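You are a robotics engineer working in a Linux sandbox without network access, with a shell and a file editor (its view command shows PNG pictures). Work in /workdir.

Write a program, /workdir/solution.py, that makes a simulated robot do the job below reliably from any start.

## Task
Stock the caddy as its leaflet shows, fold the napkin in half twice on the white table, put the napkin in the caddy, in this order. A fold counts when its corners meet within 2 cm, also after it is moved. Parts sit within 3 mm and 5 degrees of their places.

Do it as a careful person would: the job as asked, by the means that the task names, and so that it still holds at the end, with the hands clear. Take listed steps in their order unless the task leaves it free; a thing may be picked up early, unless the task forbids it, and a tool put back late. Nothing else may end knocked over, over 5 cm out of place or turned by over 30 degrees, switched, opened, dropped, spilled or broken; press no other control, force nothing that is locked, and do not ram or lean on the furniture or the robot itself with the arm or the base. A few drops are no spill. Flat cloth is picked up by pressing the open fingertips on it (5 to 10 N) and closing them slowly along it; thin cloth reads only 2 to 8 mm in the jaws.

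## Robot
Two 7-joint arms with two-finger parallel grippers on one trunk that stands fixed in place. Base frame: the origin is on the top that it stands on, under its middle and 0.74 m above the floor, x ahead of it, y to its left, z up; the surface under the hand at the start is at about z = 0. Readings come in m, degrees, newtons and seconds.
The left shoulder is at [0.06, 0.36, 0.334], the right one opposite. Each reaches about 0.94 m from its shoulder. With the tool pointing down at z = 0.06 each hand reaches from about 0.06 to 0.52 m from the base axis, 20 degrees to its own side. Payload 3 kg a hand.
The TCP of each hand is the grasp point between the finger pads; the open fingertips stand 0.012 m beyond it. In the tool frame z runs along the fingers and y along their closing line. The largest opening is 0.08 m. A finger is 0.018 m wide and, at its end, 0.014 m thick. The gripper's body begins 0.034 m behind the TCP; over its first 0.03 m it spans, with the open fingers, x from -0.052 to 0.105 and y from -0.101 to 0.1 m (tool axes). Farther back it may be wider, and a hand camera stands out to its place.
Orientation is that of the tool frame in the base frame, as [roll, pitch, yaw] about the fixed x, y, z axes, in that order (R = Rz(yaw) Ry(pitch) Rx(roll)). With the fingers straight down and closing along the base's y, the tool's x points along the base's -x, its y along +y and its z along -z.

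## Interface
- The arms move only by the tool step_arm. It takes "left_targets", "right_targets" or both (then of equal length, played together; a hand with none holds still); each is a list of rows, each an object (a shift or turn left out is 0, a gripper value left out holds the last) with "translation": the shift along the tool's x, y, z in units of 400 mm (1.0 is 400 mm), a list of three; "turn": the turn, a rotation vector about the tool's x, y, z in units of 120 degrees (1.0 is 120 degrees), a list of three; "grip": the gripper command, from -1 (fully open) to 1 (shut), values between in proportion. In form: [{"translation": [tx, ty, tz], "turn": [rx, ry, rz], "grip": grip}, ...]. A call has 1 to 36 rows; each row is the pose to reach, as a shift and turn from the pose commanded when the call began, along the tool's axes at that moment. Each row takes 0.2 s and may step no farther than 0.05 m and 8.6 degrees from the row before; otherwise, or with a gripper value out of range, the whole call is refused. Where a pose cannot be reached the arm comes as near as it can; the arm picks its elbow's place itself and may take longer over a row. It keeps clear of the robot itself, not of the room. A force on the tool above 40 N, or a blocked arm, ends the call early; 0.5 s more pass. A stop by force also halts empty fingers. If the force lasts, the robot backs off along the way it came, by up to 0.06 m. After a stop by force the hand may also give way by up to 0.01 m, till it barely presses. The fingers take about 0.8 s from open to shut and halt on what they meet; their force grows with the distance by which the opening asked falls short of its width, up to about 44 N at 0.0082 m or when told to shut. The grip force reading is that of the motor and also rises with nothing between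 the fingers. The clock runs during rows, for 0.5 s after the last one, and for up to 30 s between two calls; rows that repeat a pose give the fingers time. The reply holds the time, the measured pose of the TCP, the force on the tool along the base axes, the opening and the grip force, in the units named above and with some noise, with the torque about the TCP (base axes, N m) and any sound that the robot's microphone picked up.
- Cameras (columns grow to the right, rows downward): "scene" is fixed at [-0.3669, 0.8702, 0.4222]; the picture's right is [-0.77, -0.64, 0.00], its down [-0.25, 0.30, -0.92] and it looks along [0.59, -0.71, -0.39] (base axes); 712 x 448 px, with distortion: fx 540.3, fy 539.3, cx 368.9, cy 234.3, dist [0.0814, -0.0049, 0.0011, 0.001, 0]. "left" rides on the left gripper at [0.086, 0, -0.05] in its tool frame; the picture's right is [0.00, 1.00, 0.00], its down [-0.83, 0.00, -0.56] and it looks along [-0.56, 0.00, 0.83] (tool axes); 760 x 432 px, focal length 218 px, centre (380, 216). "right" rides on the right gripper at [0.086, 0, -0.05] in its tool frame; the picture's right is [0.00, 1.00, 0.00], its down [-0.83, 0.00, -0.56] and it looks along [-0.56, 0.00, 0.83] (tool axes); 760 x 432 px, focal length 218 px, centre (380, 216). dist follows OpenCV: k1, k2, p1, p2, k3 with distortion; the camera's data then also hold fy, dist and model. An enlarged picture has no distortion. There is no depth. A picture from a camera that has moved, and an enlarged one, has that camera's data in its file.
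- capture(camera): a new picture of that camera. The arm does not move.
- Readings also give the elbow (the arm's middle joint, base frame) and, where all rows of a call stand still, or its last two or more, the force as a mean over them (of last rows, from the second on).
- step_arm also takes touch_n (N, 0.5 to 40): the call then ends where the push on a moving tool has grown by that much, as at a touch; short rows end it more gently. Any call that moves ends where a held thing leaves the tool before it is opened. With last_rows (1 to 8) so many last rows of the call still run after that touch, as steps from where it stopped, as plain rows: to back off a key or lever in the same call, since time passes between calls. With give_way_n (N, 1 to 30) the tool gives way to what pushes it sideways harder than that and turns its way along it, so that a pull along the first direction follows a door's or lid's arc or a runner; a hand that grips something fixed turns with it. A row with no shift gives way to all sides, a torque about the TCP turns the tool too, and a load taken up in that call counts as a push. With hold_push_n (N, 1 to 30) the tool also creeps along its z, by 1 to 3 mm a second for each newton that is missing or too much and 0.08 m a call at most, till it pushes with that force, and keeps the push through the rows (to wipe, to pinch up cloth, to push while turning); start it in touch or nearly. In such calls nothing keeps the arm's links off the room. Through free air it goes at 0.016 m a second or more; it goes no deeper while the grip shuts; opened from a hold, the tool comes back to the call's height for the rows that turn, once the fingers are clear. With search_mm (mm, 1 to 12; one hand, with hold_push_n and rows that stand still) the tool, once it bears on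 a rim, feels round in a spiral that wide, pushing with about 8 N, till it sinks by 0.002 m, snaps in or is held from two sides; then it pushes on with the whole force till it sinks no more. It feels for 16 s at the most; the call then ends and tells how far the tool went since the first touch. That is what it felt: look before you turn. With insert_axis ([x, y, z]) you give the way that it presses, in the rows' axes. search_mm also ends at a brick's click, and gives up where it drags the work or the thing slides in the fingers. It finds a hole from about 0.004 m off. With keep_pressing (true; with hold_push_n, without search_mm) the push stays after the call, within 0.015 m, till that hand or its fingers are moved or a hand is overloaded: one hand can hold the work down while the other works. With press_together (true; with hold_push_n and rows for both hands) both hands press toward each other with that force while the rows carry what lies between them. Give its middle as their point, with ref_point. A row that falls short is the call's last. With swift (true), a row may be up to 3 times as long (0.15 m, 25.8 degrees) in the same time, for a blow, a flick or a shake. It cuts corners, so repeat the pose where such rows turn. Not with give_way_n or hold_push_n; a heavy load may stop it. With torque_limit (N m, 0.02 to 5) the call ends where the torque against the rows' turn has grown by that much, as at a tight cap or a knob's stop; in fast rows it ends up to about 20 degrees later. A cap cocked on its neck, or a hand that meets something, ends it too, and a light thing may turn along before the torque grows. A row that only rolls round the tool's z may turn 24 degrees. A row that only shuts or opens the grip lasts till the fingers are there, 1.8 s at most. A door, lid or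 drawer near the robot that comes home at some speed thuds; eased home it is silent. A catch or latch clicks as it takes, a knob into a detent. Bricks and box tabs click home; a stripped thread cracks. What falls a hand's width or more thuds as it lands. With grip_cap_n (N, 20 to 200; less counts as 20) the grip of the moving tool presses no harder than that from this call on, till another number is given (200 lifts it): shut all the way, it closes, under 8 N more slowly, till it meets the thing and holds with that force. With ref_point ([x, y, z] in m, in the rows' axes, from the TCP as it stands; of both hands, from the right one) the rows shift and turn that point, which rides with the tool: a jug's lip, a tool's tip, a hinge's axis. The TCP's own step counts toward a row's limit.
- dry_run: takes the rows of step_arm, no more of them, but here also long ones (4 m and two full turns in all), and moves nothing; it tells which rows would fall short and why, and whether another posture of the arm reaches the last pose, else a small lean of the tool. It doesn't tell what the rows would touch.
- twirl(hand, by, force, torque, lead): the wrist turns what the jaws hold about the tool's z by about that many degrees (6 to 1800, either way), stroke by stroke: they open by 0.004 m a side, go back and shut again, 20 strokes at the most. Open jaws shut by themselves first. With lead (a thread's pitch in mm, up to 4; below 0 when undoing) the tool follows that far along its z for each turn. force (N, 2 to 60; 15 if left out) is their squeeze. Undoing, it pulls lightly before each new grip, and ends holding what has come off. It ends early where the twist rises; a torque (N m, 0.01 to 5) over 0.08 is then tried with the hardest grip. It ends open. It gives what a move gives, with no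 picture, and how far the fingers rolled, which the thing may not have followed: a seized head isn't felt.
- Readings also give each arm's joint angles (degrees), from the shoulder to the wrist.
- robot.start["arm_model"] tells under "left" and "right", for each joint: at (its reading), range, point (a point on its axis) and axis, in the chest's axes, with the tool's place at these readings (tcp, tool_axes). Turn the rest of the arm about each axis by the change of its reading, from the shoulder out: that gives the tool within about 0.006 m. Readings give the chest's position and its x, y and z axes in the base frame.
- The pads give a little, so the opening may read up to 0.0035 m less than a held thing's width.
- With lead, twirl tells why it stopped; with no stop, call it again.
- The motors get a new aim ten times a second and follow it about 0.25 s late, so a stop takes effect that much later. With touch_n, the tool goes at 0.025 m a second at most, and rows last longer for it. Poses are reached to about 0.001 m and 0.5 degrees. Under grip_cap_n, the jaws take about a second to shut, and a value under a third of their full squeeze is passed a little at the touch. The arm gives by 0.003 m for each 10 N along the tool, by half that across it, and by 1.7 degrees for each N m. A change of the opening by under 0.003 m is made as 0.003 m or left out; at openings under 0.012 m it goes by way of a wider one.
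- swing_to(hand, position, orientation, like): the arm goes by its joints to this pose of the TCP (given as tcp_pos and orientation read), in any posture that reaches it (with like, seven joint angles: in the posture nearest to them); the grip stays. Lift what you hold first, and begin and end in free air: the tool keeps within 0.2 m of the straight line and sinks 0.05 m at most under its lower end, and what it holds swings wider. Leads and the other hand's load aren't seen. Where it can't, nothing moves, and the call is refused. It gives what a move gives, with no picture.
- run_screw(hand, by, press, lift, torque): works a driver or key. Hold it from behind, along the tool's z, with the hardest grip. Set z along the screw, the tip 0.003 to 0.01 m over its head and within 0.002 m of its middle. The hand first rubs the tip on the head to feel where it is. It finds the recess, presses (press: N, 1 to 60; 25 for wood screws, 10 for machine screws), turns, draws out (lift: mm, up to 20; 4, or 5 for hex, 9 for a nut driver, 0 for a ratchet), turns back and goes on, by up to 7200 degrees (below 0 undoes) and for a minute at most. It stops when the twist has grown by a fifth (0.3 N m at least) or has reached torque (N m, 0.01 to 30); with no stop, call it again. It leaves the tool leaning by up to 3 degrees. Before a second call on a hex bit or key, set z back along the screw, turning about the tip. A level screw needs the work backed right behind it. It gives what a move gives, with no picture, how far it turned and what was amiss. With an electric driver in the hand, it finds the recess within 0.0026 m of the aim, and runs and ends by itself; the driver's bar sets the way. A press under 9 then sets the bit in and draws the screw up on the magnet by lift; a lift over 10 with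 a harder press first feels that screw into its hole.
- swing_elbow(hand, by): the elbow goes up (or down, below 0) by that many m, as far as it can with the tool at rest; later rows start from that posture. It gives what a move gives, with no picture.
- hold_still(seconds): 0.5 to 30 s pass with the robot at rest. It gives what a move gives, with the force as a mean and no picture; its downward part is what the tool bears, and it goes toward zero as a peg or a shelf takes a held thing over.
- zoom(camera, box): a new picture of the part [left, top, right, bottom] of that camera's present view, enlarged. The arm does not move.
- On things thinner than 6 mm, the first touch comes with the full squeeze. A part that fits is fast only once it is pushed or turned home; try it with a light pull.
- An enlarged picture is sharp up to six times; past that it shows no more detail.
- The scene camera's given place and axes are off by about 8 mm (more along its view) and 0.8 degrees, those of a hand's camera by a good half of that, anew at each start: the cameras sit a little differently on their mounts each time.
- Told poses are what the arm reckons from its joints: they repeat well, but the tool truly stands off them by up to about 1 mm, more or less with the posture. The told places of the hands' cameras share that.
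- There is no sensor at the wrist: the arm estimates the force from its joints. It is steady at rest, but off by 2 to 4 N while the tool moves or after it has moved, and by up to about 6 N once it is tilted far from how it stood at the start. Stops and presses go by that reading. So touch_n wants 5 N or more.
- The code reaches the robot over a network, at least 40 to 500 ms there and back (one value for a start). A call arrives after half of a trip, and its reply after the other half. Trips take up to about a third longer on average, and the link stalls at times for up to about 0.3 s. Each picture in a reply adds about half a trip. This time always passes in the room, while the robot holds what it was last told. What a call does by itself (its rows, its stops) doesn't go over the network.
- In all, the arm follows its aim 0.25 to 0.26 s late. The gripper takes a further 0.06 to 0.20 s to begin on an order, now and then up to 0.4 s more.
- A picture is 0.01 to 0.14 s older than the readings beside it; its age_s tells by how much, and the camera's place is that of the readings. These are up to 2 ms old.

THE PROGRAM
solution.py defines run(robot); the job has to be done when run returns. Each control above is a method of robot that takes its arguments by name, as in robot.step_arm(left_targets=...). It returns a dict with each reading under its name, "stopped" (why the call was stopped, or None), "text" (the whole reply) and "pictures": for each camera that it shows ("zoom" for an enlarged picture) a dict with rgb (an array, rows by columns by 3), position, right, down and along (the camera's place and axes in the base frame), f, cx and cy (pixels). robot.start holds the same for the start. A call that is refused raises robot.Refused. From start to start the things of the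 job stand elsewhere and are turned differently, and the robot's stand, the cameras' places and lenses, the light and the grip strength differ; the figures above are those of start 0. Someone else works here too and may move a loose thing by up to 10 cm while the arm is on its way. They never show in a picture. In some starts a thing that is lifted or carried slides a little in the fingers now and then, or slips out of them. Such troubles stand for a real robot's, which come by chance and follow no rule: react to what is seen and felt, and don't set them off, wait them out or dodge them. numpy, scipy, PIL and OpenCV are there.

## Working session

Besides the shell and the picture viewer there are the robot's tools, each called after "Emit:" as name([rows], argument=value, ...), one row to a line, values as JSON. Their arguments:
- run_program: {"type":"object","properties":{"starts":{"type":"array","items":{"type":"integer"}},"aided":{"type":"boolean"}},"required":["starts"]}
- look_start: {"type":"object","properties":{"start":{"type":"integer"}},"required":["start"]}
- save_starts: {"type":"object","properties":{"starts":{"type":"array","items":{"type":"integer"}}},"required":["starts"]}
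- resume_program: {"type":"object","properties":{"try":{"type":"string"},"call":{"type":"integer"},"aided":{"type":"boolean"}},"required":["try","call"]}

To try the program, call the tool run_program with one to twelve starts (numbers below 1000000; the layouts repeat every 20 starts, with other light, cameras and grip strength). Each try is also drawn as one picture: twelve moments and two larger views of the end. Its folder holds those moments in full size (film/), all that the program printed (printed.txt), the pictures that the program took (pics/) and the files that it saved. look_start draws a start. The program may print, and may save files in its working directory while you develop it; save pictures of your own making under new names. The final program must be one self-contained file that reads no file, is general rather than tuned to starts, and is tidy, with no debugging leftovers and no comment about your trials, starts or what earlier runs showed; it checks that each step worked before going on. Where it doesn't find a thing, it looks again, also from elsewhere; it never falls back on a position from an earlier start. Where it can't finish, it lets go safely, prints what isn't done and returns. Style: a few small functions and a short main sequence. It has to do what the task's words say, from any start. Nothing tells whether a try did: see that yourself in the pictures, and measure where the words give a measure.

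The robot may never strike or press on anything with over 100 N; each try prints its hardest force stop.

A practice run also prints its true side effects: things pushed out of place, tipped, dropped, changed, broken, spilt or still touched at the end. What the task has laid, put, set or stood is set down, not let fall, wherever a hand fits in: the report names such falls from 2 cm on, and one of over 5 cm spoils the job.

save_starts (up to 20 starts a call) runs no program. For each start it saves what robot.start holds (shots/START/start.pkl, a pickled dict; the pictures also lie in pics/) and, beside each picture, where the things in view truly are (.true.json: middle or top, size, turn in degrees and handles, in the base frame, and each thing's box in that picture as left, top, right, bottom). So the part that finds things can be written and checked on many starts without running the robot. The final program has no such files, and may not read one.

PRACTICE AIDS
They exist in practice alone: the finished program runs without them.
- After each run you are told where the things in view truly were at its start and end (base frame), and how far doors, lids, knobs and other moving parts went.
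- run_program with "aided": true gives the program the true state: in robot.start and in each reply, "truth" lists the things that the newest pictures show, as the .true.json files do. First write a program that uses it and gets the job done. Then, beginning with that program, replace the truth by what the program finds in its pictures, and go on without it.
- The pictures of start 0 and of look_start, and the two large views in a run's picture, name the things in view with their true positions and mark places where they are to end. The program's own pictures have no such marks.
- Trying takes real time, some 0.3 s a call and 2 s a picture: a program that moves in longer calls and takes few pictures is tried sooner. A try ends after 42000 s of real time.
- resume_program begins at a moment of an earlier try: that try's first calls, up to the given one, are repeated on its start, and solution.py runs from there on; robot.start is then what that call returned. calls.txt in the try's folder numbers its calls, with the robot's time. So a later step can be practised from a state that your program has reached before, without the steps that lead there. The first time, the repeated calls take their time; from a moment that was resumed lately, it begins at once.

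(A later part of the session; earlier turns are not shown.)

```bash
cd /workdir && cat src/60_cloth.py
```

```text
# ---------------------------------------------------------------- handling the napkin

# The part of the table that both hands reach, the heading along which they draw the cloth side by side,
# and the bounds that they keep to while they work on it.
BENCH, AHEAD = np.array([0.38, -0.135]), 40
BOUNDS = np.float32([(0.12, -0.2), (0.3, -0.4), (0.78, -0.4), (0.78, -0.06), (0.54, -0.045), (0.54, 0.165), (0.12, 0.165)])
BENCH_AXES = towards(np.array([AHEAD, AHEAD + 90]))
ASIDE = {"left": Pose(0.33, 0.14, 0.25, -45), "right": Pose(0.5, -0.5, 0.24, 0)}
OVERVIEW = Pose(0.51, -0.21, 0.29, 0, 30)
SKIM, PLEAT, HANG = 0.019, 0.049, 0.145
OPEN_HAND = hand_points(WIDEST)


def bench(ahead, left):
    return BENCH + (ahead, left) @ BENCH_AXES


def see_napkin(arms):
    arms.swing("right", OVERVIEW)
    return Napkin(Chart(look(arms, BENCH, 0.28, 0), BENCH, 0.3, 0.002))


def eased(arms, hand, grasp):
    """Near its own shoulder an arm cannot press lightly, so the wrist is tipped away from it as far as needed."""
    outward = grasp.spot - arms.links[hand].shoulder
    tilt = 280 * max(0.42 - length(outward), 0) / np.cos(np.radians(grasp.yaw - heading(outward)))
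    return grasp._replace(tilt=tilt)


def workable(arms, hand, grasp):
    """Whether the hand has room for a pinch, at a spot where none has just failed."""
    links = arms.links[hand]
    spots = (grasp.place + grasp.turn.apply(OPEN_HAND))[:, :2]
    return (-14 < grasp.tilt < 35 and length(grasp.spot - links.shoulder) < 0.76
            and abs(wrapped(grasp.yaw - links.middle_yaw(grasp.spot))) < 155
            and all(length(grasp.spot - spot) > 0.05 for spot in arms.failed_spots[-4:])
            and all(cv2.pointPolygonTest(BOUNDS, spot, False) > 0 for spot in spots))


def first_workable(arms, hand, napkin, grasps):
    grasps = (eased(arms, hand, grasp) for grasp in grasps if napkin.bears(grasp))
    return next((grasp for grasp in grasps if workable(arms, hand, grasp)), None)


def check_hold(arms, hands):
    if not all(0.0011 < arms.gap(hand) < 0.02 for hand in hands):
        raise Trouble("the napkin is not between the fingers")


def shut(arms, hands):
    """Cloth that gives way between the jaws can end their closing early."""
    for _ in range(3):
        if arms.now["stopped"]:
            arms.grip(hands, [0])
    check_hold(arms, hands)


def pinch(arms, grasps, push=8, pinning=(0.0, 0.0)):
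    """The pressed fingertips gather a pleat, then ease off and shut on it. The pinning finger stays put."""
    if None in grasps.values():
        raise Trouble("the napkin cannot be pinched where it lies")
    arms.failed_spots += [grasp.spot for grasp in grasps.values()]
    for hand, grasp in grasps.items():
        arms.swing(hand, grasp.height(0.13))
    arms.travel({hand: [grasp.height(0.045)] for hand, grasp in grasps.items()}, gap=PLEAT)
    arms.travel({hand: [grasp.height(SKIM + abs(grasp.tilt) / 10000)] for hand, grasp in grasps.items()})
    gaps, down = [PLEAT] * 5, grasp.turn.inv().apply(-UP).tolist()
    for _ in range(3):
        gaps += [*np.linspace(gaps[-1], 0.013, int((gaps[-1] - 0.013) / 0.0034) + 1)[1:]]
        shifts = np.outer(gaps[0] - np.array(gaps), pinning) / 2
        stopped = arms.grip(grasps, gaps, shifts, hold_push_n=push, insert_axis=down)["stopped"]
        if stopped and "left the tool" not in stopped:
            raise Trouble(f"a pinch ended early: {stopped}")
        gaps = [max(map(arms.gap, grasps))]
        if gaps[0] < 0.022:
            break
    arms.grip(grasps, [gaps[0], gaps[0], gaps[0] / 2, 0], rises=0.0015 + 0.0003 * push * (not stopped))
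    shut(arms, grasps)
    print('   pinch',*[(h,vu(g.spot),round(g.yaw),round(g.tilt),arms.gap(h)) for h,g in grasps.items()],round(arms.now['time_s']),(arms.now['stopped'] or '')[:70]) #DEBUG
    arms.failed_spots.clear()


def lift(arms, poses):
    arms.travel({hand: [arms.pose(hand).shifted(up=0.06), pose] for hand, pose in poses.items()}, speed=0.16, ease=3)


def trail(arms, ends, bearing, steps, **options):
    """Moves the cloth along the bearing by steps that are given as distances behind and above the ends."""
    arms.travel({hand: [end.shifted(-back * towards(bearing), up) for back, up in steps]
                 for hand, end in ends.items()}, **options)
    check_hold(arms, ends)


def lay_halves(arms, ends, bearing):
    """Lays down cloth that hangs in two halves. A calm, shallow landing keeps their hems from tucking under."""
    trail(arms, ends, bearing, [(HANG + 0.09, HANG + 0.03)], speed=0.14, ease=3)
    landing = [(HANG + 0.08, HANG + 0.01), (HANG - 0.03, HANG - 0.03), (0.02, 0.012), (0, 0)]
    trail(arms, ends, bearing, landing, speed=0.11, ease=3)
    lay_over(arms, SIDE, bearing, 0.05)
    let_go(arms)


def span(arms):
    return length(arms.pose("left").place - arms.pose("right").place)


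def abreast(arms, middle, z, bearing, apart):
    """Where both hands get when they move as one, to face the bearing on either side of a spot."""
    turn = wrapped(bearing + 90 - heading(arms.pose("left").spot - arms.pose("right").spot))
    return {hand: Pose(*(middle + side * apart / 2 * towards(bearing + 90)), z, arms.pose(hand).yaw + turn)
            for hand, side in SIDE.items()}


def lay_taut(arms, z):
    """Pulls the cloth taut between the hands, swings its lower edge out and draws it towards the robot."""
    aloft = bench(0.085, -0.01), 0.35, AHEAD
    lift(arms, abreast(arms, *aloft, max(span(arms) - 0.015, 0.2)))
    check_hold(arms, SIDE)
    arms.travel({hand: [pose] for hand, pose in abreast(arms, *aloft, 0.44).items()}, speed=0.02, touch_n=7)
    print('   taut %.3f'%span(arms),[round(float(arms.now[h+'_ft_force'][:2]@BENCH_AXES[1])) for h in SIDE]) #DEBUG
    apart = span(arms) - 0.007
    slant = np.interp(apart, (0.305, 0.335), (0, 1))
    bearing, hang = AHEAD + 18 * slant, 0.265 - 0.05 * slant
    end = bench(0.11 * slant - 0.115, -0.167 - 0.075 * slant) + apart / 2 * towards(bearing + 90)
    landing = [(hang, hang + 0.04), (hang - 0.04, hang - 0.025), (0.02, 0.012), (0, 0)]
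    trail(arms, abreast(arms, end, z, bearing, apart), bearing + 180, landing, speed=0.18)
    lay_over(arms, SIDE, bearing + 180, 0.035)


def lay_over(arms, hands, bearing, sweep):
    """The jaws open, and the rear finger tips the standing pleat over ahead."""
    shifts = np.outer([0.005, 0.015, 0.025, (0.015 + sweep) / 2, sweep], towards(bearing))
    arms.grip(hands, [0.02, 0.04, 0.04, 0.04, 0.04], shifts, [0, 0, 0.002, 0.008, 0.02])


def let_go(arms):
    """Sets down what the hands hold, raises them and takes the left one out of the picture."""
    holding = [hand for hand in SIDE if arms.gap(hand) < 0.03]
    astray = {hand: arms.pose(hand) for hand in holding if max(arms.pose(hand)[1:3]) > 0.08}
    with suppress(Trouble):
        arms.travel({hand: [pose._replace(y=min(pose.y, 0.05), z=0.06)] for hand, pose in astray.items()}, speed=0.12)
    if holding:
        arms.grip(holding, [0.04], rises=0.004)
    low = {hand: arms.pose(hand) for hand in SIDE if arms.pose(hand).z < 0.12}
    outward = np.clip(max([0, *((BENCH - pose.spot) @ BENCH_AXES[0] - 0.05 for pose in low.values())]), 0, 0.08)
    arms.travel({hand: [pose.height(0.05)] for hand, pose in low.items() if pose.z < 0.04})
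    arms.travel({hand: [pose.shifted(up=0.04), pose.shifted(outward * BENCH_AXES[0]).height(0.15)]
                 for hand, pose in low.items()}, gap=WIDEST)
    if span(arms) < 0.2:
        arms.move("left", arms.pose("left").shifted(0.16 * BENCH_AXES[1], 0.03))
    if length(arms.pose("left").place - ASIDE["left"].place) > 0.01:
        arms.swing("left", ASIDE["left"])


def edge_grasps(hand, edges, score):
    """Pinches that close along the outline, the best first."""
    return [Pose(*(edge.spot + 0.015 * towards(edge.inward)), 0, wrapped(edge.inward, -60 * SIDE[hand], 180))
            for edge in sorted(edges, key=score, reverse=True)]


def draw_out(arms):
    """Lets the cloth hang from the left hand and trails it over the table, its lowest corner last."""
    yaw = AHEAD - 90
    far = Pose(*bench(0.01, -0.165), 0.475, yaw).leaning(AHEAD + 90, 25)
    arms.move("left", arms.pose("left").shifted(up=0.12), far.shifted(0.015 * BENCH_AXES[1]))
    arms.move("left", far, speed=0.01)
    arms.move("left", Pose(*bench(0.115, 0.22), 0.09, yaw), Pose(*bench(0.135, 0.27), 0.07, yaw - 20), speed=0.14)
    check_hold(arms, ["left"])


def first_hold(arms, napkin, attempt):
    """A corner for the left hand or, every other time, an outlying piece of hem."""
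    corners = [Pose(*(tip.spot + 0.04 * towards(tip.inward)), 0, tip.inward)
               for tip in sorted(napkin.tips(), key=lambda tip: -tip.merit) if tip.merit > 0.3 and attempt % 2 == 0]
    hems = edge_grasps("left", napkin.edges(), lambda edge: edge.merit + 2 * length(edge.spot - napkin.middle))
    return first_workable(arms, "left", napkin, corners + hems)


def second_hold(arms, napkin):
    """A piece of hem far from the left hand but short of the farthest corner, so that the halves hang unevenly."""
    held = arms.pose("left").spot
    best = length(napkin.outline - held).max() - 0.055
    far = [edge for edge in napkin.edges() if length(edge.spot - held) > 0.275]
    grasps = edge_grasps("right", far, lambda edge: edge.merit - 3 * max(length(edge.spot - held) - best, 0))
    return first_workable(arms, "right", napkin, grasps)


def shake_out(arms, napkin, attempt):
    """Gets a heaped napkin into both hands, by a single layer at two points far apart."""
    arms.swing("right", ASIDE["right"])
    pinch(arms, {"left": first_hold(arms, napkin, attempt)})
    draw_out(arms)
    for tries_left in (1, 0):
        pinch(arms, {"right": second_hold(arms, see_napkin(arms))})
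        if arms.gap("right") < 0.0027 or not tries_left:
            return
        arms.failed_spots.append(arms.pose("right").spot)
        arms.grip(["right"], [0.04])
        arms.move("right", arms.pose("right").height(0.14))


def side_holds(arms, napkin):
    """A pinch for each hand at the ends of a long straight side that faces away from the robot, if there is one."""
    for right, left in napkin.sides():
        bearing, grasps = heading(left - right), {}
        for hand, end in (("right", right), ("left", left)):
            spots = napkin.nearest(end - SIDE[hand] * np.arange(0.016, 0.12, 0.004)[:, None] * towards(bearing))
            grasps[hand] = first_workable(arms, hand, napkin, [
                Pose(*(spot + 0.034 * towards(bearing + 90)), 0, bearing - 180) for spot in spots])
        if (all(grasps.values()) and abs(wrapped(bearing - AHEAD - 80)) < 40
                and length(grasps["left"].spot - grasps["right"].spot) > 0.205):
            return grasps
    return None


def shape(napkin, ahead, across, stray):
    """The napkin's corners, if it lies as a rectangle with its sides in those ranges, else None."""
    corners = napkin.frame(AHEAD)
    sides, (least, most) = length(np.roll(corners, -1, 0) - corners), np.transpose([ahead, across] * 2)
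    strays = [*length(napkin.nearest(corners) - corners),
              *(abs(cv2.pointPolygonTest(np.float32(corners), spot, True)) for spot in napkin.outline)]
    if (sides>least-0.05).all(): print('   shape',np.round(1000*sides).astype(int).tolist(),np.round(1000*np.array(strays[:4])).astype(int).tolist(),round(1000*max(strays[4:])),'dg',round(1000*float(np.diff(length(corners[:2]-corners[2:]))[0]))) #DEBUG
    return corners if np.all((least < sides) & (sides < most)) and max(strays) < stray else None


def spread(arms):
    """Shakes the napkin out, then smooths it by one hem and by the opposite one till it lies square."""
    smoothed = 0
    for attempt in range(20):
        napkin = see_napkin(arms)
        corners = shape(napkin, (0.278, 0.335), (0.316, 0.342), 0.008 + 0.002 * smoothed)
        if corners is not None and smoothed >= 2:
            return corners
        print('   A%.2f'%(napkin.area/CLOTH**2)) #DEBUG
        if arms.now['time_s']>GIVE_UP: raise RuntimeError('no spread') #DEBUG
        doubled = smoothed and napkin.area < 0.6 * CLOTH ** 2
        grasps = None if doubled else side_holds(arms, napkin)
        with suppress(Trouble):
            if grasps:
                pinch(arms, grasps)
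                lay_taut(arms, 0.022)
                smoothed += 1
            else:
                smoothed = 0
                shake_out(arms, napkin, attempt)
                lay_taut(arms, 0.05)
        let_go(arms)
    raise Trouble("the napkin would not lie open")


def fold_first(arms, corners):
    """Lifted by the middles of two opposite hems, the napkin hangs in halves and is laid down so."""
    grasps = {}
    for hand, near, far in (("right", *corners[:2]), ("left", *corners[:1:-1])):
        along, left = towards(heading(far - near) + np.array([0, 90]))
        grasp = Pose(*(far - CLOTH / 2 * along - SIDE[hand] * 0.014 * left), 0, heading(-left))
        grasps[hand] = eased(arms, hand, grasp)
    pinch(arms, grasps)
    apart = span(arms) + 0.003
    lift(arms, abreast(arms, bench(0.03, -0.025), HANG + 0.05, AHEAD, apart))
    shot(arms,'hang1') #DEBUG
    lay_halves(arms, abreast(arms, bench(-0.072, -0.022), 0.022, AHEAD, apart), AHEAD + 180)


def fold_second(arms, corners):
    """A pleat is raised across the middle, from the first crease and from the hems, and both hands lift it."""
    bearing = heading(corners[2:].sum(0) - corners[:2].sum(0)) - 90
    along, left = towards(bearing + np.array([0, 90]))
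    hem = Pose(*(corners[1:3].mean(0) - 0.02 * along), 0, bearing, 33)
    crease = Pose(*(hem.spot - 0.124 * along), 0.0175, bearing)
    pinch(arms, {"right": eased(arms, "right", crease)})
    arms.grip(["right"], [0.03], rises=0.004)
    arms.move("right", arms.pose("right").height(0.07), crease.shifted(-0.2 * left, 0.15), gap=PLEAT)
    pinch(arms, {"left": hem}, 14)
    shot(arms,'pinch2','left') #DEBUG
    over = crease.shifted(-0.016 * along, 0.028)
    arms.move("right", over.shifted(-0.08 * left, 0.015), over, crease.shifted(-0.012 * along, 0.012))
    arms.move("right", crease, speed=0.08)
    arms.grip(["right"], np.linspace(0.04, 0, 6))
    print('   R',arms.gap('right')); shot(arms,'both','left') #DEBUG
    shut(arms, SIDE)
    ends = {"left": Pose(*bench(0.07, -0.115), 0.025, AHEAD, 33), "right": Pose(*bench(-0.054, -0.115), 0.022, AHEAD)}
    lift(arms, {hand: end.shifted(0.12 * left, HANG + 0.03) for hand, end in ends.items()})
    shot(arms,'hang2') #DEBUG
    lay_halves(arms, ends, AHEAD - 90)


def stow(arms, corners, caddy):
    """Takes the folded napkin by its second crease and draws it low over the caddy's rim into the tray."""
    yaw = heading(corners[1] - corners[0])
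    inward = towards(yaw + 90)
    grasp = Pose(*(corners[:2].mean(0) + 0.01 * inward), 0, yaw, 20)
    pinch(arms, {"right": grasp}, pinning=inward)
    shot(arms,'pinch3') #DEBUG
    gate, inside, end = (Pose(*caddy.spot(TRAY_MIDDLE + (aside, ahead)), z, caddy.angle + turn, 20)
                         for aside, ahead, z, turn in ((-0.015, 0.17, 0.062, -18), (0, -0.01, 0.062, 0), (0, -0.048, 0.03, 0)))
    arms.move("right", grasp.height(0.03), gate, speed=0.07)
    shot(arms,'gate') #DEBUG
    if DRY: arms.move('right',gate.height(0.04)); lay_over(arms,['right'],-90,0.035); return let_go(arms) #DEBUG
    arms.move("right", inside, speed=0.07)
    shot(arms,'inside') #DEBUG
    arms.move("right", end, speed=0.07)
    shot(arms,'end') #DEBUG
    check_hold(arms, ["right"])
    lay_over(arms, ["right"], caddy.angle - 90, 0.03)
    arms.move("right", arms.pose("right").shifted(up=0.05), end.height(0.2))
```

```bash
cd /workdir && cat src/0*.py src/10_motion.py
```

```text
"""Stocks the table caddy as its leaflet shows, folds the napkin in half twice and lays it in the caddy."""
from collections import namedtuple
from contextlib import suppress
from itertools import product

import cv2
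import numpy as np
from scipy import ndimage
from scipy.optimize import least_squares
from scipy.spatial.transform import Rotation

SIDE = {"left": 1, "right": -1}
UP = np.array([0.0, 0.0, 1.0])
WIDEST = 0.08
FLIP = Rotation.from_euler("y", 180, degrees=True)


class Trouble(Exception):
    """A step did not work."""


def at(spot, z):
    return np.array([spot[0], spot[1], z], float)


def towards(degrees):
    angle = np.radians(degrees)
    return np.stack([np.cos(angle), np.sin(angle)], -1)


def heading(vector):
    return np.degrees(np.arctan2(vector[1], vector[0]))


def length(vector):
    return np.linalg.norm(vector, axis=-1)


def wrapped(degrees, middle=0.0, period=360.0):
    return (degrees - middle + period / 2) % period - period / 2 + middle


# ---------------------------------------------------------------- arms

class Pose(namedtuple("Pose", "x y z yaw tilt lean", defaults=(0.0, 0.0))):
    """Fingers down. Yaw 0 has the camera on the robot's side, tilt raises the camera, lean tips the hand sideways."""

    @property
    def place(self):
        return np.array(self[:3])

    @property
    def spot(self):
        return np.array(self[:2])

    @property
    def turn(self):
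        return Rotation.from_euler("xyz", [self.lean, self.tilt, self.yaw], degrees=True) * FLIP

    def height(self, z):
        return self._replace(z=z)

    def shifted(self, across=(0.0, 0.0), up=0.0):
        return self._replace(x=self.x + across[0], y=self.y + across[1], z=self.z + up)

    def leaning(self, bearing, angle):
        """The same place and yaw, with the wrist tipped by that angle towards the bearing."""
        tilt, lean = angle * towards(self.yaw - bearing)
        return self._replace(tilt=tilt, lean=lean)


class Linkage:
    """One arm's kinematics, to tell beforehand what posture a move leads to."""

    def __init__(self, hand, start):
        self.side = SIDE[hand]
        self.model = {key: np.array(value) for key, value in start["arm_model"][hand].items()}
        self.chest = np.array(start["chest position"]), np.array(start["chest axes"]).T
        self.shoulder = (self.chest[0] + self.chest[1] @ self.model["point"][0])[:2]

    def forward(self, joints):
        model, (shift, turn), axes, points = self.model, self.chest, [], []
        spins = Rotation.from_rotvec(model["axis"] * (joints - model["at"])[:, None], degrees=True).as_matrix()
        for axis, point, spin in zip(model["axis"], model["point"], spins):
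            axes.append(turn @ axis)
            points.append(turn @ point + shift)
            shift, turn = shift + turn @ (point - spin @ point), turn @ spin
        return turn @ model["tcp"] + shift, turn @ model["tool_axes"].T, np.array(axes), np.array(points)

    def solve(self, joints, pose, rounds=3):
        joints, place, turn = np.array(joints, float), pose.place, pose.turn.as_matrix()
        for _ in range(rounds):
            tcp, tool, axes, points = self.forward(joints)
            miss = np.r_[place - tcp, Rotation.from_matrix(turn @ tool.T).as_rotvec()]
            slope = np.vstack([np.cross(axes, tcp - points).T, axes.T])
            step = np.degrees(slope.T @ np.linalg.solve(slope @ slope.T + 1e-5 * np.eye(6), miss))
            joints += step / max(1.0, np.abs(step).max() / 20)
        return joints

    def middle_yaw(self, spot):
        return heading(spot - self.shoulder) + self.side * self.model["range"][6].mean()

    def unwound(self, pose):
        """The same pose with its yaw counted the way round that the wrist can turn."""
        return pose._replace(yaw=wrapped(pose.yaw, self.middle_yaw(pose.spot)))

    def easy_posture(self, pose):
        """Joint angles for a pose with the elbow straight up."""
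        pose, bearing = self.unwound(pose), heading(pose.spot - self.shoulder)
        joints = np.array([-self.side * bearing, 10, 0, 120, 0, 50, self.side * (pose.yaw - bearing)])
        for _ in range(4):
            joints[0], joints[2] = joints[0] + joints[2] / 2, joints[2] / 2
            joints = self.solve(joints, pose, 5)
        return joints

    def follows(self, joints, poses, spare=0.5):
        """Whether the arm gets through the poses with its joints off their ends and its elbow tucked in."""
        low, high = self.model["range"].T
        for pose in poses:
            joints = self.solve(joints, pose)
            tcp, _, _, points = self.forward(joints)
            if (length(tcp - pose.place) > 0.003 or min(*(joints - low), *(high - joints)) < spare
                    or self.side * (points[3][1] - self.shoulder[1]) > 0.17):
                return False
        return True


def between(routes, speed=0.2, ease=1):
    """Cuts routes of equally many poses, one for each hand, into rows. Changes of pace take ease rows."""
    routes = np.array(routes, float).swapaxes(0, 1)
    rows = [routes[0]] * (ease - 1)
    for first, last in zip(routes, routes[1:]):
        step = last - first
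        count = int(max(length(step[:, :3]).max() / (0.2 * speed), length(step[:, 3:]).max() / 7.5)) + 1
        rows += [first + step * (row + 1) / count for row in range(count)]
    rows += [routes[-1]] * (ease - 1)
    rows = [np.mean(rows[row:row + ease], 0) for row in range(len(rows) - ease + 1)]
    return [[Pose(*pose) for pose in track] for track in np.swapaxes(rows, 0, 1)]


class Arms:
    """The robot's controls in base coordinates, with its newest readings."""

    def __init__(self, robot):
        self.robot = robot
        self.now = dict(robot.start)
        self.links = {hand: Linkage(hand, robot.start) for hand in SIDE}
        self.mount = np.zeros(6)
        self.failed_spots = []

    def call(self, name, **arguments):
        try:
            reply = getattr(self.robot, name)(**arguments)
        except self.robot.Refused as refusal:
            raise Trouble(f"{name} was refused: {refusal}") from None
        self.now.update(reply)
        return reply

    def pose(self, hand):
        turn = Rotation.from_euler("xyz", self.now[hand + "_orientation"], degrees=True)
        lean, tilt, yaw = (turn * FLIP).as_euler("xyz", degrees=True)
        return self.links[hand].unwound(Pose(*self.now[hand + "_tcp_pos"], yaw, tilt, lean))

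    def gap(self, hand):
        return self.now[hand + "_finger_gap"]

    def rows(self, hand, poses, gaps):
        here = self.pose(hand)
        back = here.turn.inv()
        rows = [{"translation": (back.apply(pose.place - here.place) / 0.4).tolist(),
                 "turn": ((back * pose.turn).as_rotvec(degrees=True) / 120).tolist()} for pose in poses]
        for row, gap in zip(rows, gaps):
            row["grip"] = float(np.clip(1 - 2 * gap / WIDEST, -1, 1))
        return rows

    def travel(self, routes, speed=0.2, ease=1, gap=None, **options):
        """Takes the hands together through their poses on straight lines."""
        if not routes:
            return None
        lines = [[self.pose(hand), *map(self.links[hand].unwound, route)] for hand, route in routes.items()]
        tracks = dict(zip(routes, between(lines, speed, ease)))
        for hand, track in tracks.items():
            if not self.links[hand].follows(self.now[hand + "_joint angles"], track):
                raise Trouble(f"the {hand} arm cannot make a move safely")
        for first in range(0, len(track), 36):
            reply = self.call("step_arm", **options, **{
                hand + "_targets": self.rows(hand, track[first:first + 36], [] if gap is None else [gap])
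                for hand, track in tracks.items()})
            if "out of reach" in reply["text"] or reply["stopped"] and "touch_n" not in options:
                raise Trouble(f"a move ended early: {reply['stopped'] or 'out of reach'}")
            if reply["stopped"]:
                break
        return reply

    def move(self, hand, *route, **options):
        return self.travel({hand: route}, **options)

    def settle(self, hand, *route, **options):
        """A move that takes out what the arm falls short by at its end."""
        if len(route) > 1 or length(self.pose(hand).place - route[0].place) > 0.002:
            self.move(hand, *route, **options)
        for _ in range(2):
            if length(self.pose(hand).spot - route[-1].spot) > 0.0004:
                self.move(hand, route[-1])

    def swing(self, hand, pose):
        """Goes through free air by the joints, which also brings the elbow back up."""
        self.call("swing_to", hand=hand, position=pose.place.tolist(),
                  orientation=pose.turn.as_euler("xyz", degrees=True).tolist(),
                  like=self.links[hand].easy_posture(pose).tolist())
        if length(self.pose(hand).place - pose.place) > 0.01:
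            raise Trouble(f"the {hand} arm did not get where it was sent")

    def grip(self, hands, gaps, shifts=0.0, rises=0.0, **options):
        """Works the jaws, a row for each gap, with a small move of the hand to go with each."""
        moves = list(zip(np.broadcast_to(shifts, (len(gaps), 2)), np.broadcast_to(rises, len(gaps))))
        return self.call("step_arm", **options, **{
            hand + "_targets": self.rows(hand, [self.pose(hand).shifted(*move) for move in moves], gaps)
            for hand in hands})cat: 'src/0*.py': No such file or directory
```

```bash
cd /workdir && cat src/20_sight.py src/30_parts.py src/50_clothsight.py
```

```text
# ---------------------------------------------------------------- sight

EYE = np.array([0.086, 0.0, -0.05])
EYE_AXES = np.array([[0.0, 1.0, 0.0], [-0.827, 0.0, -0.562], [-0.562, 0.0, 0.827]])
FOCAL, FRAME = 218, np.array([760, 432])


class View:
    """A hand camera's picture. The mount is the camera's shift and turn from its told pose, in its own axes."""

    def __init__(self, picture, mount):
        self.rgb = np.asarray(picture["rgb"], np.float32)
        self.white = np.median(self.rgb[self.rgb[..., 2] >= np.percentile(self.rgb[..., 2], 85)], 0)
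        self.told = np.array(picture["position"]), np.array([picture[key] for key in ("right", "down", "along")])
        self.focal, self.centre = picture["f"], np.array([picture["cx"], picture["cy"]])
        self.remount(mount)

    def remount(self, mount):
        place, axes = self.told
        self.place = place + mount[:3] @ axes
        self.axes = Rotation.from_rotvec(mount[3:]).as_matrix() @ axes

    def pixels(self, points):
        seen = (points - self.place) @ self.axes.T
        return seen[..., :2] / np.maximum(seen[..., 2:], 1e-3) * self.focal + self.centre

    def spots(self, pixels, z):
        """Where the rays through these pixels meet a level plane."""
        rays = (pixels - self.centre) / self.focal @ self.axes[:2] + self.axes[2]
        return self.place[:2] + rays[..., :2] * ((z - self.place[2]) / rays[..., 2])[..., None]


class Chart:
    """A level plane of a view redrawn from straight above, rows along x and columns along y."""

    def __init__(self, view, middle, reach, z, step=0.001):
        self.origin, self.step = np.asarray(middle) - reach, step
        count = int(2 * reach / step) + 1
        self.grid = self.origin + step * np.dstack(np.indices((count, count)))
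        pixels = view.pixels(np.dstack([self.grid, np.full((count, count), z)]))
        self.rgb = cv2.remap(view.rgb, pixels.astype(np.float32), None, cv2.INTER_LINEAR)
        self.logs = np.log((cv2.GaussianBlur(self.rgb, (0, 0), 1) + 6) / (view.white + 6))

    @property
    def shades(self):
        """Red over green, green over blue and brightness, as logarithms that are zero for white."""
        return np.dstack([-np.diff(self.logs), self.logs[..., 1]])

    def outline(self, mask):
        contours, _ = cv2.findContours(mask.astype(np.uint8), cv2.RETR_EXTERNAL, cv2.CHAIN_APPROX_NONE)
        return self.origin + self.step * max(contours, key=cv2.contourArea)[:, 0, ::-1]

    def read(self, layer, spots):
        cells = np.clip(np.round((spots - self.origin) / self.step).astype(int), 0, len(layer) - 1)
        return layer[cells[..., 0], cells[..., 1]]


def disc(radius):
    return cv2.getStructuringElement(cv2.MORPH_ELLIPSE, (2 * radius + 1,) * 2)


def opened(mask, radius):
    return cv2.morphologyEx(mask.astype(np.uint8), cv2.MORPH_OPEN, disc(radius))


def closed(mask, radius):
    return cv2.morphologyEx(mask.astype(np.uint8), cv2.MORPH_CLOSE, disc(radius))


def look(arms, middle, reach, z):
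    """The right hand's picture of a level disc, enlarged as far as that allows."""
    pose = arms.pose("right")
    rim = np.array([at(middle + reach * way, z) for way in towards(np.arange(0, 360, 15))])
    seen = (pose.turn.inv().apply(rim - pose.place) - EYE) @ EYE_AXES.T
    pixels = np.clip(seen[:, :2] / np.maximum(seen[:, 2:], 0.01) * FOCAL + FRAME / 2, 0, FRAME).round()
    reply = arms.call("zoom", camera="right", box=[int(edge) for edge in (*pixels.min(0), *pixels.max(0))])
    return View(reply["pictures"]["zoom"], arms.mount)


# ---------------------------------------------------------------- the caddy and its parts

CADDY_SIZE, CADDY_TOP = np.array([0.304, 0.24]), 0.022
TRAY_SIZE, TRAY_MIDDLE, TRAY_FLOOR = np.array([0.228, 0.228]), np.array([-0.029, 0.0]), 0.006
HOLES = np.array([(0.12, 0.0864), (0.12, 0.0288), (0.12, -0.0288), (0.12, -0.0864)])

# A mark is what a thing is known by: level circles at a height above its foot, and the shade at their centre.
Mark = namedtuple("Mark", "height radii shade")
HOLE_MARKS = [Mark(0.016, (radius, radius + 0.0016), None) for radius in (0.0182, 0.0182, 0.0202, 0.0232)]
WHITE, GREY, BLACK = (0, 0, -0.4), (0.22, 0.5, -1.6), (0.15, 0.15, -2.2)
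RED, AMBER, YELLOW = (1.08, 0.7, -1.8), (0.61, 1.45, -1.8), (0.29, 1.6, -0.9)

# In the leaflet's order. The seat is the height of the foot once the part is in its place.
Part = namedtuple("Part", "name radius height grip_height grip_width hole seat mark")
PARTS = [
    Part("salt shaker", 0.0175, 0.068, 0.046, 0.035, 0, TRAY_FLOOR, Mark(0.068, (0.0115, 0.0132), WHITE)),
    Part("pepper shaker", 0.0175, 0.068, 0.046, 0.035, 1, TRAY_FLOOR, Mark(0.068, (0.0115, 0.0132), GREY)),
    Part("sauce bottle", 0.0195, 0.115, 0.106, 0.017, 2, TRAY_FLOOR, Mark(0.115, (0.007, 0.0085), RED)),
    Part("honey pot", 0.0225, 0.05, 0.048, 0.045, 3, TRAY_FLOOR, Mark(0.05, (0.0185, 0.0227), AMBER)),
    Part("honey pot lid", 0.0225, 0.029, 0.028, 0.016, 3, 0.05, Mark(0.01, (0.0227,), YELLOW)),
    Part("salt cap", 0.017, 0.015, 0.016, 0.034, 0, 0.064, Mark(0.0135, (0.017,), WHITE)),
    Part("pepper cap", 0.017, 0.015, 0.016, 0.034, 1, 0.064, Mark(0.0135, (0.017,), WHITE)),
    Part("sauce cap", 0.012, 0.018, 0.016, 0.024, 2, 0.106, Mark(0.018, (0.0115,), BLACK)),
]


class Caddy(namedtuple("Caddy", "x y angle")):
    """Its own first axis points from the tray to the row of holes."""

    @property
    def axes(self):
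        return towards(np.array([self.angle, self.angle + 90]))

    @property
    def corners(self):
        return self.spot(np.array([(1, 1), (1, -1), (-1, -1), (-1, 1)]) * CADDY_SIZE / 2)

    def spot(self, own=(0.0, 0.0)):
        return self[:2] + np.asarray(own) @ self.axes

    def beyond(self, spots, size=CADDY_SIZE, middle=(0.0, 0.0)):
        return (np.abs((spots - self.spot(middle)) @ self.axes.T) - size / 2).max(-1)

    def seat(self, part):
        return at(self.spot(HOLES[part.hole]), part.seat)

    def uppermost(self, hole, placed):
        """The mark and the foot of whatever shows on top at a hole."""
        stack = [(part.mark, self.seat(part)) for part in placed if part.hole == hole]
        return stack[-1] if stack else (HOLE_MARKS[hole], at(self.spot(HOLES[hole]), TRAY_FLOOR))


# ---------------------------------------------------------------- seeing the napkin

CLOTH, CHECKS = 0.33, 0.029
Edge = namedtuple("Edge", "spot inward merit")


class Napkin:
    """The checked cloth as it lies in a chart. Its outline runs anticlockwise."""

    def __init__(self, chart):
        red, yellow, _ = np.moveaxis(chart.shades, 2, 0)
        self.chart, dye = chart, red - 0.6 * np.maximum(yellow, 0)
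        patches, count = ndimage.label(closed(opened(dye > 0.09, 1), 10))
        checks = ndimage.sum_labels(dye > 0.5, patches, np.arange(count + 1))
        if checks[1:].max(initial=0) < 1000:
            raise Trouble("the napkin is not in sight")
        self.mask = ndimage.binary_fill_holes(patches == 1 + checks[1:].argmax())
        self.outline = chart.outline(self.mask)
        self.spots, self.shade = chart.grid[self.mask], chart.logs[self.mask][:, 1]
        self.area, self.middle = len(self.spots) * chart.step ** 2, self.spots.mean(0)

    def nearest(self, spots):
        return self.outline[length(self.outline - spots[..., None, :]).argmin(-1)]

    def weave(self, spot, bearing):
        """How clearly the checks near a spot run along and across the bearing, as they do along a hem."""
        near = length(self.spots - spot) < 0.045
        spots, shade = self.spots[near][::3], self.shade[near][::3]
        bearings = bearing + np.arange(-9, 10, 3)
        waves = [np.exp(2j * np.pi / CHECKS * spots @ towards(bearings + side).T) for side in (0, 90)]
        return np.abs((shade - shade.mean()) @ waves).min(0).max() / (len(shade) * shade.std())

    def tips(self):
        """The outline's sharp points. The merit is high at the cloth's own corners."""
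        around = towards(np.arange(0, 360, 5)) * np.array([0.02, 0.028, 0.036])[:, None, None]
        covered = self.chart.read(self.mask, self.outline[:, None, None] + around)
        angles = 360 * covered.mean((1, 2))
        tips = []
        for index in np.argsort(angles)[:np.sum(angles < 150)]:
            spot, inward = self.outline[index], heading(around[covered[index]].sum(0))
            if all(length(spot - tip.spot) > 0.03 for tip in tips):
                tips.append(Edge(spot, inward, self.weave(spot, inward + 45) - abs(angles[index] - 88) / 150))
        return tips

    def edges(self):
        """Spots all along the outline. The merit is high at hems and low at folds."""
        chords = np.roll(self.outline, -30, 0) - np.roll(self.outline, 30, 0)
        return [Edge(spot, heading(chord) + 90, self.weave(spot, heading(chord)))
                for spot, chord in zip(self.outline[::8], chords[::8])]

    def sides(self):
        """Both ends of each straight stretch of the outline, the longest first."""
        ends = cv2.approxPolyDP(np.float32(self.outline), 0.025, True)[:, 0].astype(float)
        return sorted(zip(ends, np.roll(ends, -1, 0)), key=lambda side: -length(side[1] - side[0]))

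    def bears(self, grasp):
        """Whether both fingertips would stand on cloth."""
        pads = np.array(list(product((-0.007, 0.007), (-0.029, -0.02, 0.02, 0.029))))
        return self.chart.read(self.mask, grasp.spot + pads @ towards(grasp.yaw + np.array([0, 90]))).all()

    def frame(self, bearing):
        """The corners where four lines along its edges meet, anticlockwise from the near right one."""
        middle, size, angle = cv2.minAreaRect(np.float32(self.outline))
        shares = (self.outline - middle) @ towards(np.array([angle, angle + 90])).T / size
        sectors = angle + heading(shares.T)
        lines = []
        for outward in wrapped(angle, bearing, 90) + np.array([180, 270, 0, 90]):
            edge = np.float32(1000 * self.outline[np.abs(wrapped(sectors - outward)) < 40])
            way, through = cv2.fitLine(edge, cv2.DIST_HUBER, 0, 0, 0).reshape(2, 2) / 1000
            lines.append(np.cross(at(through, 1), at(way, 0)))
        corners = np.cross(lines, np.roll(lines, -1, 0))
        return corners[:, :2] / corners[:, 2:]
```

```bash
cd /workdir && cat src/40_stock.py exp/dev.py exp/cl.py exp/e20.py chk.py build.sh ev.sh rs.sh
```

```text
# ---------------------------------------------------------------- stocking

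OVER_PARTS = 0.16


def hand_points(gap):
    """Points that fill the fingers, the gripper's body, its camera and the wrist, in the tool's axes."""
    boxes = [((-0.009, 0.009), (gap / 2, gap / 2 + 0.014), (-0.01, 0.012)),
             ((-0.01, 0.01), (gap / 2, gap / 2 + 0.03), (-0.034, -0.015)),
             ((-0.03, 0.03), (0, 0.101), (-0.1, -0.034)),
             ((-0.055, -0.03), (0, 0.016), (-0.08, -0.045)),
             ((0.075, 0.11), (0, 0.016), (-0.08, -0.045)),
             ((0.03, 0.11), (0, 0.016), (-0.1, -0.07)),
             ((-0.05, 0.05), (0, 0.05), (-0.28, -0.27))]
    half = np.array([point for box in boxes
                     for point in product(*(np.linspace(*span, int(np.ptp(span) / 0.012) + 2) for span in box))])
    return np.vstack([half, half * (1, -1, 1)])


def clearance(pose, hand, caddy, standing):
    """The hand's room from the caddy and the parts. On the outer side it has to keep close over the caddy."""
    points = pose.place + pose.turn.apply(hand)
    spots, heights = points[:, :2], points[:, 2]
    frame = np.max([caddy.beyond(spots), -caddy.beyond(spots, TRAY_SIZE, TRAY_MIDDLE), heights - CADDY_TOP], 0)
    room = [frame.min(), spots[:, 1].min() - caddy.corners[:, 1].min() + 0.045]
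    for part, foot in standing.items():
        away, over = length(spots - foot[:2]), heights - foot[2]
        room += [np.maximum(away - part.radius, over - 0.65 * part.height).min(),
                 np.maximum(away - max(part.mark.radii) - 0.002, over - part.height).min()]
    return min(room)


def carrying_route(part, pick, put, standing):
    """From the grasp to above the place, no higher than it takes to pass over what stands near the way."""
    way = np.linspace(pick.spot, put.spot, 20)
    level = max(pick.z + 0.06, put.z + 0.045)
    for other, foot in standing.items():
        near = length(way - foot[:2]).min() < other.radius + part.radius + 0.015
        level = max(level, foot[2] + other.height + (part.grip_height + 0.015 if near else 0.005))
    bend = pick.shifted(0.15 * (put.spot - pick.spot)) if pick.tilt else pick
    lookout = put.z + (0.075 if part.seat == TRAY_FLOOR else 0.1)
    return [pick.shifted(up=0.025), bend.height(level), put.height(max(level, lookout))]


def plan_transfer(links, part, source, caddy, standing):
    """The roomiest and most upright way of holding the hand in which the arm can make the whole transfer."""
    hand = hand_points(part.grip_width + 0.014)
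    options = []
    for tilt in (0, 5, 15, 25, 32):
        ends = [{yaw: links.unwound(Pose(*foot, yaw, tilt).shifted(up=part.grip_height)) for yaw in range(0, 360, 5)}
                for foot in (source, caddy.seat(part))]
        rooms = [{yaw: clearance(pose, hand, caddy, standing) for yaw, pose in end.items()} for end in ends]
        for yaw, spin in product(ends[0], range(-150, 181, 30)):
            pick, put = ends[0][yaw], ends[1][(yaw + spin) % 360]
            room = min(rooms[0][yaw], rooms[1][(yaw + spin) % 360], 0.01)
            strain = sum(abs(pose.yaw - heading(pose.spot - links.shoulder)) for pose in (pick, put))
            if room > 0:
                options.append((tilt + abs(spin) + strain / 20 - 3000 * room, pick, put))
    hopeless = set()
    for _, pick, put in sorted(options):
        if pick not in hopeless:
            route = [pick, *carrying_route(part, pick, put, standing), put]
            if links.follows(links.easy_posture(put), between([route[::-1]])[0], 2.5):
                return pick, put
            hopeless.add(pick)
    raise Trouble(f"there is no safe way to move the {part.name}")


def sighted(arms, mark, foot):
    """How far off its expected place a thing under the hand stands."""
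    view = look(arms, foot[:2], 0.045, foot[2] + mark.height)
    found, score = pinpoint(view, mark, foot, 0.005)
    print('     sighted',np.round(1000*(found-foot)[:2],1),'%.2f/%.2f'%(score,pinpoint(view, mark, foot, 0.025)[1])) #DEBUG
    if score < max(0.17, 0.65 * pinpoint(view, mark, foot, 0.025)[1]):
        raise Trouble("something is not where it should stand")
    return (found - foot)[:2]


def holds(arms, part):
    return abs(arms.gap("right") - part.grip_width + 0.001) < 0.004


def take(arms, part, foot, pick, route):
    halfway = route[-1].shifted((pick.spot - route[-1].spot) / 2)
    arms.move("right", arms.pose("right").height(OVER_PARTS), halfway.height(OVER_PARTS), route[1],
              gap=part.grip_width + 0.014)
    pick = pick.shifted(sighted(arms, part.mark, foot))
    arms.settle("right", pick.height(foot[2] + part.height + 0.022))
    if arms.move("right", pick, speed=0.025, touch_n=8)["stopped"] and arms.pose("right").z > pick.z + 0.003:
        raise Trouble(f"the fingers met something beside the {part.name}")
    arms.settle("right", pick)
    arms.grip(["right"], [0])
    if not holds(arms, part):
        raise Trouble(f"the {part.name} is not between the fingers")
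    arms.move("right", *route[:2], route[2])


def lower_into_place(arms, part, put):
    """Lowers the part by touch. Where it meets a rim, it is lifted off and tried close by."""
    depth = (CADDY_TOP if part.seat == TRAY_FLOOR else TRAY_FLOOR + PARTS[part.hole].height) - part.seat
    ways = towards(put.yaw + np.array([0, 180, 90, 270, 45, 225, 135, 315]))
    for offset in [(0, 0), *(0.002 * ways[:4]), *(0.004 * ways)]:
        over = put.shifted(offset, depth + 0.01)
        arms.settle("right", arms.pose("right").height(over.z), over, speed=0.1)
        arms.move("right", put.shifted(offset, -0.005), speed=0.015, touch_n=6)
        print('     lowered',np.round(1000*np.array(offset),1),round(1000*(arms.pose('right').z-put.z),1)) #DEBUG
        if not holds(arms, part):
            raise Trouble(f"the {part.name} slipped out")
        if arms.pose("right").z < put.z + 0.55 * depth:
            return
    raise Trouble(f"the {part.name} does not go into its place")


def place(arms, part, caddy, placed, put):
    if not holds(arms, part):
        raise Trouble(f"the {part.name} slipped out")
    offset = sighted(arms, *caddy.uppermost(part.hole, placed))
    lower_into_place(arms, part, put.shifted(offset))
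    if part.name.endswith("cap"):
        reply = arms.grip(["right"], [0] * 8, hold_push_n=28, insert_axis=put.turn.inv().apply(-UP).tolist())
        if "snap" not in reply["text"] and arms.pose("right").z > put.z + 0.0005:
            raise Trouble(f"the {part.name} did not click")
    arms.grip(["right"], [part.grip_width + 0.012])
    arms.move("right", arms.pose("right").shifted(up=0.07))
    sighted(arms, part.mark, caddy.seat(part) + at(offset, 0))


def stock_caddy(arms):
    caddy, feet = survey(arms, [], PARTS)
    for count, part in enumerate(PARTS):
        placed, waiting = PARTS[:count], PARTS[count + 1:]
        in_hand = False
        for tries_left in range(3, -1, -1):
            print(part.name,arms.now['time_s']) #DEBUG
            try:
                if in_hand:
                    put = put.shifted(caddy.seat(part)[:2] - put.spot)
                    arms.move("right", put.height(arms.pose("right").z))
                else:
                    twin = min((other for other in feet if other.mark == part.mark and other not in placed),
                               key=lambda other: length(feet[other] - caddy.seat(part)))
                    feet[part], feet[twin] = feet[twin], feet[part]
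                    standing = {other: feet[other] for other in waiting}
                    standing |= {other: caddy.seat(other) for other in placed if other.hole != part.hole}
                    pick, put = plan_transfer(arms.links["right"], part, feet[part], caddy, standing)
                    take(arms, part, feet[part], pick, carrying_route(part, pick, put, standing))
                place(arms, part, caddy, placed, put)
                break
            except Trouble as trouble:
                if not tries_left:
                    raise
                in_hand = holds(arms, part)
                arms.move("right", arms.pose("right").height(0.2))
                caddy, feet = survey(arms, placed, waiting if in_hand else [part, *waiting])
    return caddy

import time, pickle
from itertools import combinations
np.set_printoptions(precision=4, suppress=True, linewidth=200)
LOG=[]
_call=Arms.call
STD=('time_s','left_','right_','chest','left j','right j')
def _dbg(self,name,**kw):
    if self.now['time_s']>CAP: raise RuntimeError('cap')
    r=_call(self,name,**kw)
    LOG.append((name,kw,{k:v for k,v in self.now.items() if k not in('pictures','arm_model')}))
    if name in('step_arm','hold_still','swing_to','swing_elbow') and VERB:
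        hs=[h for h in SIDE if h+'_targets' in kw or kw.get('hand')==h] or SIDE
        extra=' | '.join(l for l in r['text'].split('\n') if not l.startswith(STD))
        opt={k:v for k,v in kw.items() if 'targets' not in k and k not in('position','orientation','like','hand','insert_axis')}
        print(f"#{len(LOG)} t={r['time_s']}",*[f"{h[0]} {self.pose(h).place} {np.round(self.pose(h)[3:]).astype(int)} F{r[h+'_ft_force']} g{self.gap(h)}/{r[h+'_grasp_force']}" for h in hs],opt or '',extra[:170])
    return r
Arms.call=_dbg
VERB=False
Trouble.__init__=lambda s,m:(print('TROUBLE',m),Exception.__init__(s,m))[1]
CAP=200
def dump():
    pickle.dump(LOG,open('log.pkl','wb'))
def truth(arms,name):
    return [t for t in arms.now.get('truth',[]) if t['name']==name]
def run(robot):
    t=time.time()
    try: main(Arms(robot))
    except Exception as e:
        import traceback; print('EXC',repr(e),[(f.name,f.lineno) for f in traceback.extract_tb(e.__traceback__)])
    finally:
        dump(); print('real',time.time()-t, time.strftime('%H:%M:%S')); print('.\n'*3+' '*2500)
KEYS= [(0.5487, -0.1106, 0.3148), (0.5551, -0.0698, 0.2702), (0.5526, -0.0891, 0.3403), (0.5119, -0.0772, 0.2455), (0.6273, -0.0347, 0.3399), (0.5533, -0.0859, 0.2898), (0.4854, -0.0008, 0.3099), (0.5508, -0.1007, 0.2924), (0.5492, -0.1087, 0.2578), (0.5919, -0.1164, 0.2392), (0.5491, -0.1075, 0.2732), (0.5564, -0.0925, 0.2858), (0.4851, -0.0014, 0.3195), (0.5563, -0.06, 0.2754), (0.567, -0.0413, 0.3465), (0.4853, -0.0061, 0.2427), (0.523, -0.022, 0.3162), (0.5816, -0.1031, 0.344), (0.5497, -0.1054, 0.3307), (0.55, -0.1029, 0.328)]
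def which(a):
    d=np.linalg.norm(np.array(KEYS)-a.pose('left').place,axis=1)
    return int(d.argmin()) if d.min()<0.002 else None
META=[]
def note(a,kind,part=None):
    META.append((len(LOG),kind,part,a.now.get('truth'))); pickle.dump(META,open('meta.pkl','wb'))

def P(*v): return np.array(v,float)
def nap(a):
    t=truth(a,'napkin')
    if t:
        c=np.array(t[0]['own_corners'])
        print('   napkin',t[0]['own_corners'],t[0]['lies_open'],t[0]['top_z'])
        return c

def P(*v): return np.array(v,float)
def vu(p): return np.round(1000*(np.array(p)[...,:2]-BENCH)@BENCH_AXES.T).astype(int).tolist()
def nap(a,tag=''):
    t=truth(a,'napkin')
    if t:
        c=np.array(t[0]['own_corners'])
        print('   T',tag,vu(c),'z',np.round(c[:,2]*1000).astype(int),'open',t[0]['lies_open'],'top',t[0]['top_z'])
        return c
def gaps(c,tag=''):
    if c is not None: print('   GAPS',tag,{f'{i}{j}':int(1000*length(c[i]-c[j])) for i,j in combinations(range(4),2) if length(c[i]-c[j])<0.12})
_look=look
KIND=['survey']
def look(a,*x):
    v=_look(a,*x); note(a,KIND[0])
    if KIND[0]!='survey': nap(a,KIND[0])
    return v
def shot(a,tag,cam='right',box=None):
    a.call('zoom',camera=cam,box=box) if box else a.call('capture',camera=cam)
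    note(a,tag); return nap(a,tag)
def corners(a):
    t=truth(a,'napkin'); return np.array(t[0]['own_corners']) if t else None
def draglay(a,h,d,drop,run,z1=0.02):
    p=a.pose(h)
    return [p.height(drop+0.03).shifted(-0.02*d),p.height(drop+0.03).shifted((run-drop-0.05)*d),p.height(drop-0.02).shifted((run-drop+0.02)*d),p.height(0.035).shifted((run-0.025)*d),p.height(z1).shifted(run*d)]
def begin(a):
    s=which(a); a.mount=np.array(MOUNTS[s]); a.swing('left',ASIDE['left']); return s
def skew(n,q):
    from scipy.optimize import minimize
    b=heading(q[1]+q[2]-q[0]-q[3]); k=(n.spots-q[0])@towards(b)>0.05; d,s=n.spots[k][::3],n.shade[k][::3]; s=s-s.mean()
    r=[minimize(lambda x:-abs(s@np.exp(2j*np.pi*1000/x[0]*(d@towards(x[1])))),[29.5,c],method='Nelder-Mead',options=dict(xatol=0.02,fatol=1,initial_simplex=[[29.5,c],[29,c],[29.5,c+1]])).x for c in (b,b+90)]
    return 'skew %.1f'%(r[1][1]-r[0][1]-90)
def main(a):
    global CAP,GIVE_UP,DRY
    s=which(a); DRY=s in CLOTH_ONLY; CAP=400 if DRY else 640
    if DRY: a.mount=np.array(MOUNTS[s]); caddy=Caddy(0.357,-0.52,0)
    a.swing('left',ASIDE['left'])
    if not DRY: caddy=stock_caddy(a); a.move('right',a.pose('right').height(0.22),gap=WIDEST); print('MOUNT',a.mount.round(5).tolist(),caddy)
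    GIVE_UP=CAP-130
    for _ in range(3):
      try:
        KIND[0]='spread'; q=spread(a); print('   FLAT',skew(LAST[0],q))
        fold_first(a,q); KIND[0]='fold1'; n=see_napkin(a); gaps(corners(a),'1')
        q=shape(n,(0.14,0.182),(0.29,0.36),0.03)
        if q is None: continue
        fold_second(a,q); KIND[0]='fold2'; n=see_napkin(a); gaps(corners(a),'2')
        q=shape(n,(0.13,0.2),(0.13,0.2),0.03)
        if q is None or DRY: GIVE_UP=CAP; continue
        stow(a,q,caddy); KIND[0]='carry'
        a.move('right',Pose(0.42,-0.5,0.25,0,30)); look(a,caddy.spot(),0.2,0.01)
        return gaps(corners(a),'3')
      except Trouble: let_go(a)
LAST=[0]; _see=see_napkin
def see_napkin(a): LAST[0]=_see(a); return LAST[0]
CLOTH_ONLY=(1,5,9)
from leaf import *
cad=Caddy(0.357,-0.52,0); ST={p:cad.seat(p) for p in PARTS}
class Chk(Fake):
    lo=[9,9]
    def travel(s,routes,speed=0.2,ease=1,gap=None,**o):
        if not routes: return
        if 'touch_n' not in o:
          for h,t in zip(routes,between([[s.P[h],*map(LK[h].unwound,r)] for h,r in routes.items()],speed,ease)):
            for p in t: s.lo=[min(s.lo[0],leaf(p)[0]),min(s.lo[1],clearance(p,hand_points(0.04),cad,ST))]
        return Fake.travel(s,routes,speed,ease,gap,**o)
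    def grip(s,hands,gaps,shifts=0.0,rises=0.0,**o):
        mv=list(zip(np.broadcast_to(shifts,(len(gaps),2)),np.broadcast_to(rises,len(gaps))))
        s.now['stopped']=None; s.now['time_s']=0
        return s.travel({h:[s.P[h].shifted(*m) for m in mv] for h in hands})
    def rep(s,tag=''): print('=>',tag,'leaf %.3f caddy %.3f'%tuple(s.lo),s.P['left'].place,s.P['right'].place); s.lo=[9,9]
#!/bin/bash
cat src/[0-8]*.py exp/dev.py "$@" > solution.py && python3 -m py_compile solution.py && date
#!/bin/bash
for d in runs/$1*; do echo -n "== ${d#*start} "; grep -E -v "^[. ]*$|^   T |real|${NO:-XXXX}" $d/printed.txt | sed -E "s/ +/ /g; s/[{}']//g; s/ pinch //; s/left/L/; s/right/R/; s/, /,/g; s/True/T/g; s/False/F/g; s/\(run,[0-9]+\),//; s/TROUBLE the/!/; s/ fingers did not catch the cloth/ miss/; s/ hand cannot pinch the napkin where it lies/ reach/; s/; the commanded.*//" | cut -c1-200 | tr '\n' ';' | cut -c1-${X:-700}; echo; done
#!/bin/bash
date; for d in runs/$1*; do echo $d; grep -E -v "^[. ]*$|^   T " $d/printed.txt | cut -c1-250; done; rm -f view/m.jpg; python3 -c "
from show import *
show(sorted(glob.glob('runs/$1*')),${2:-0.62})"
```

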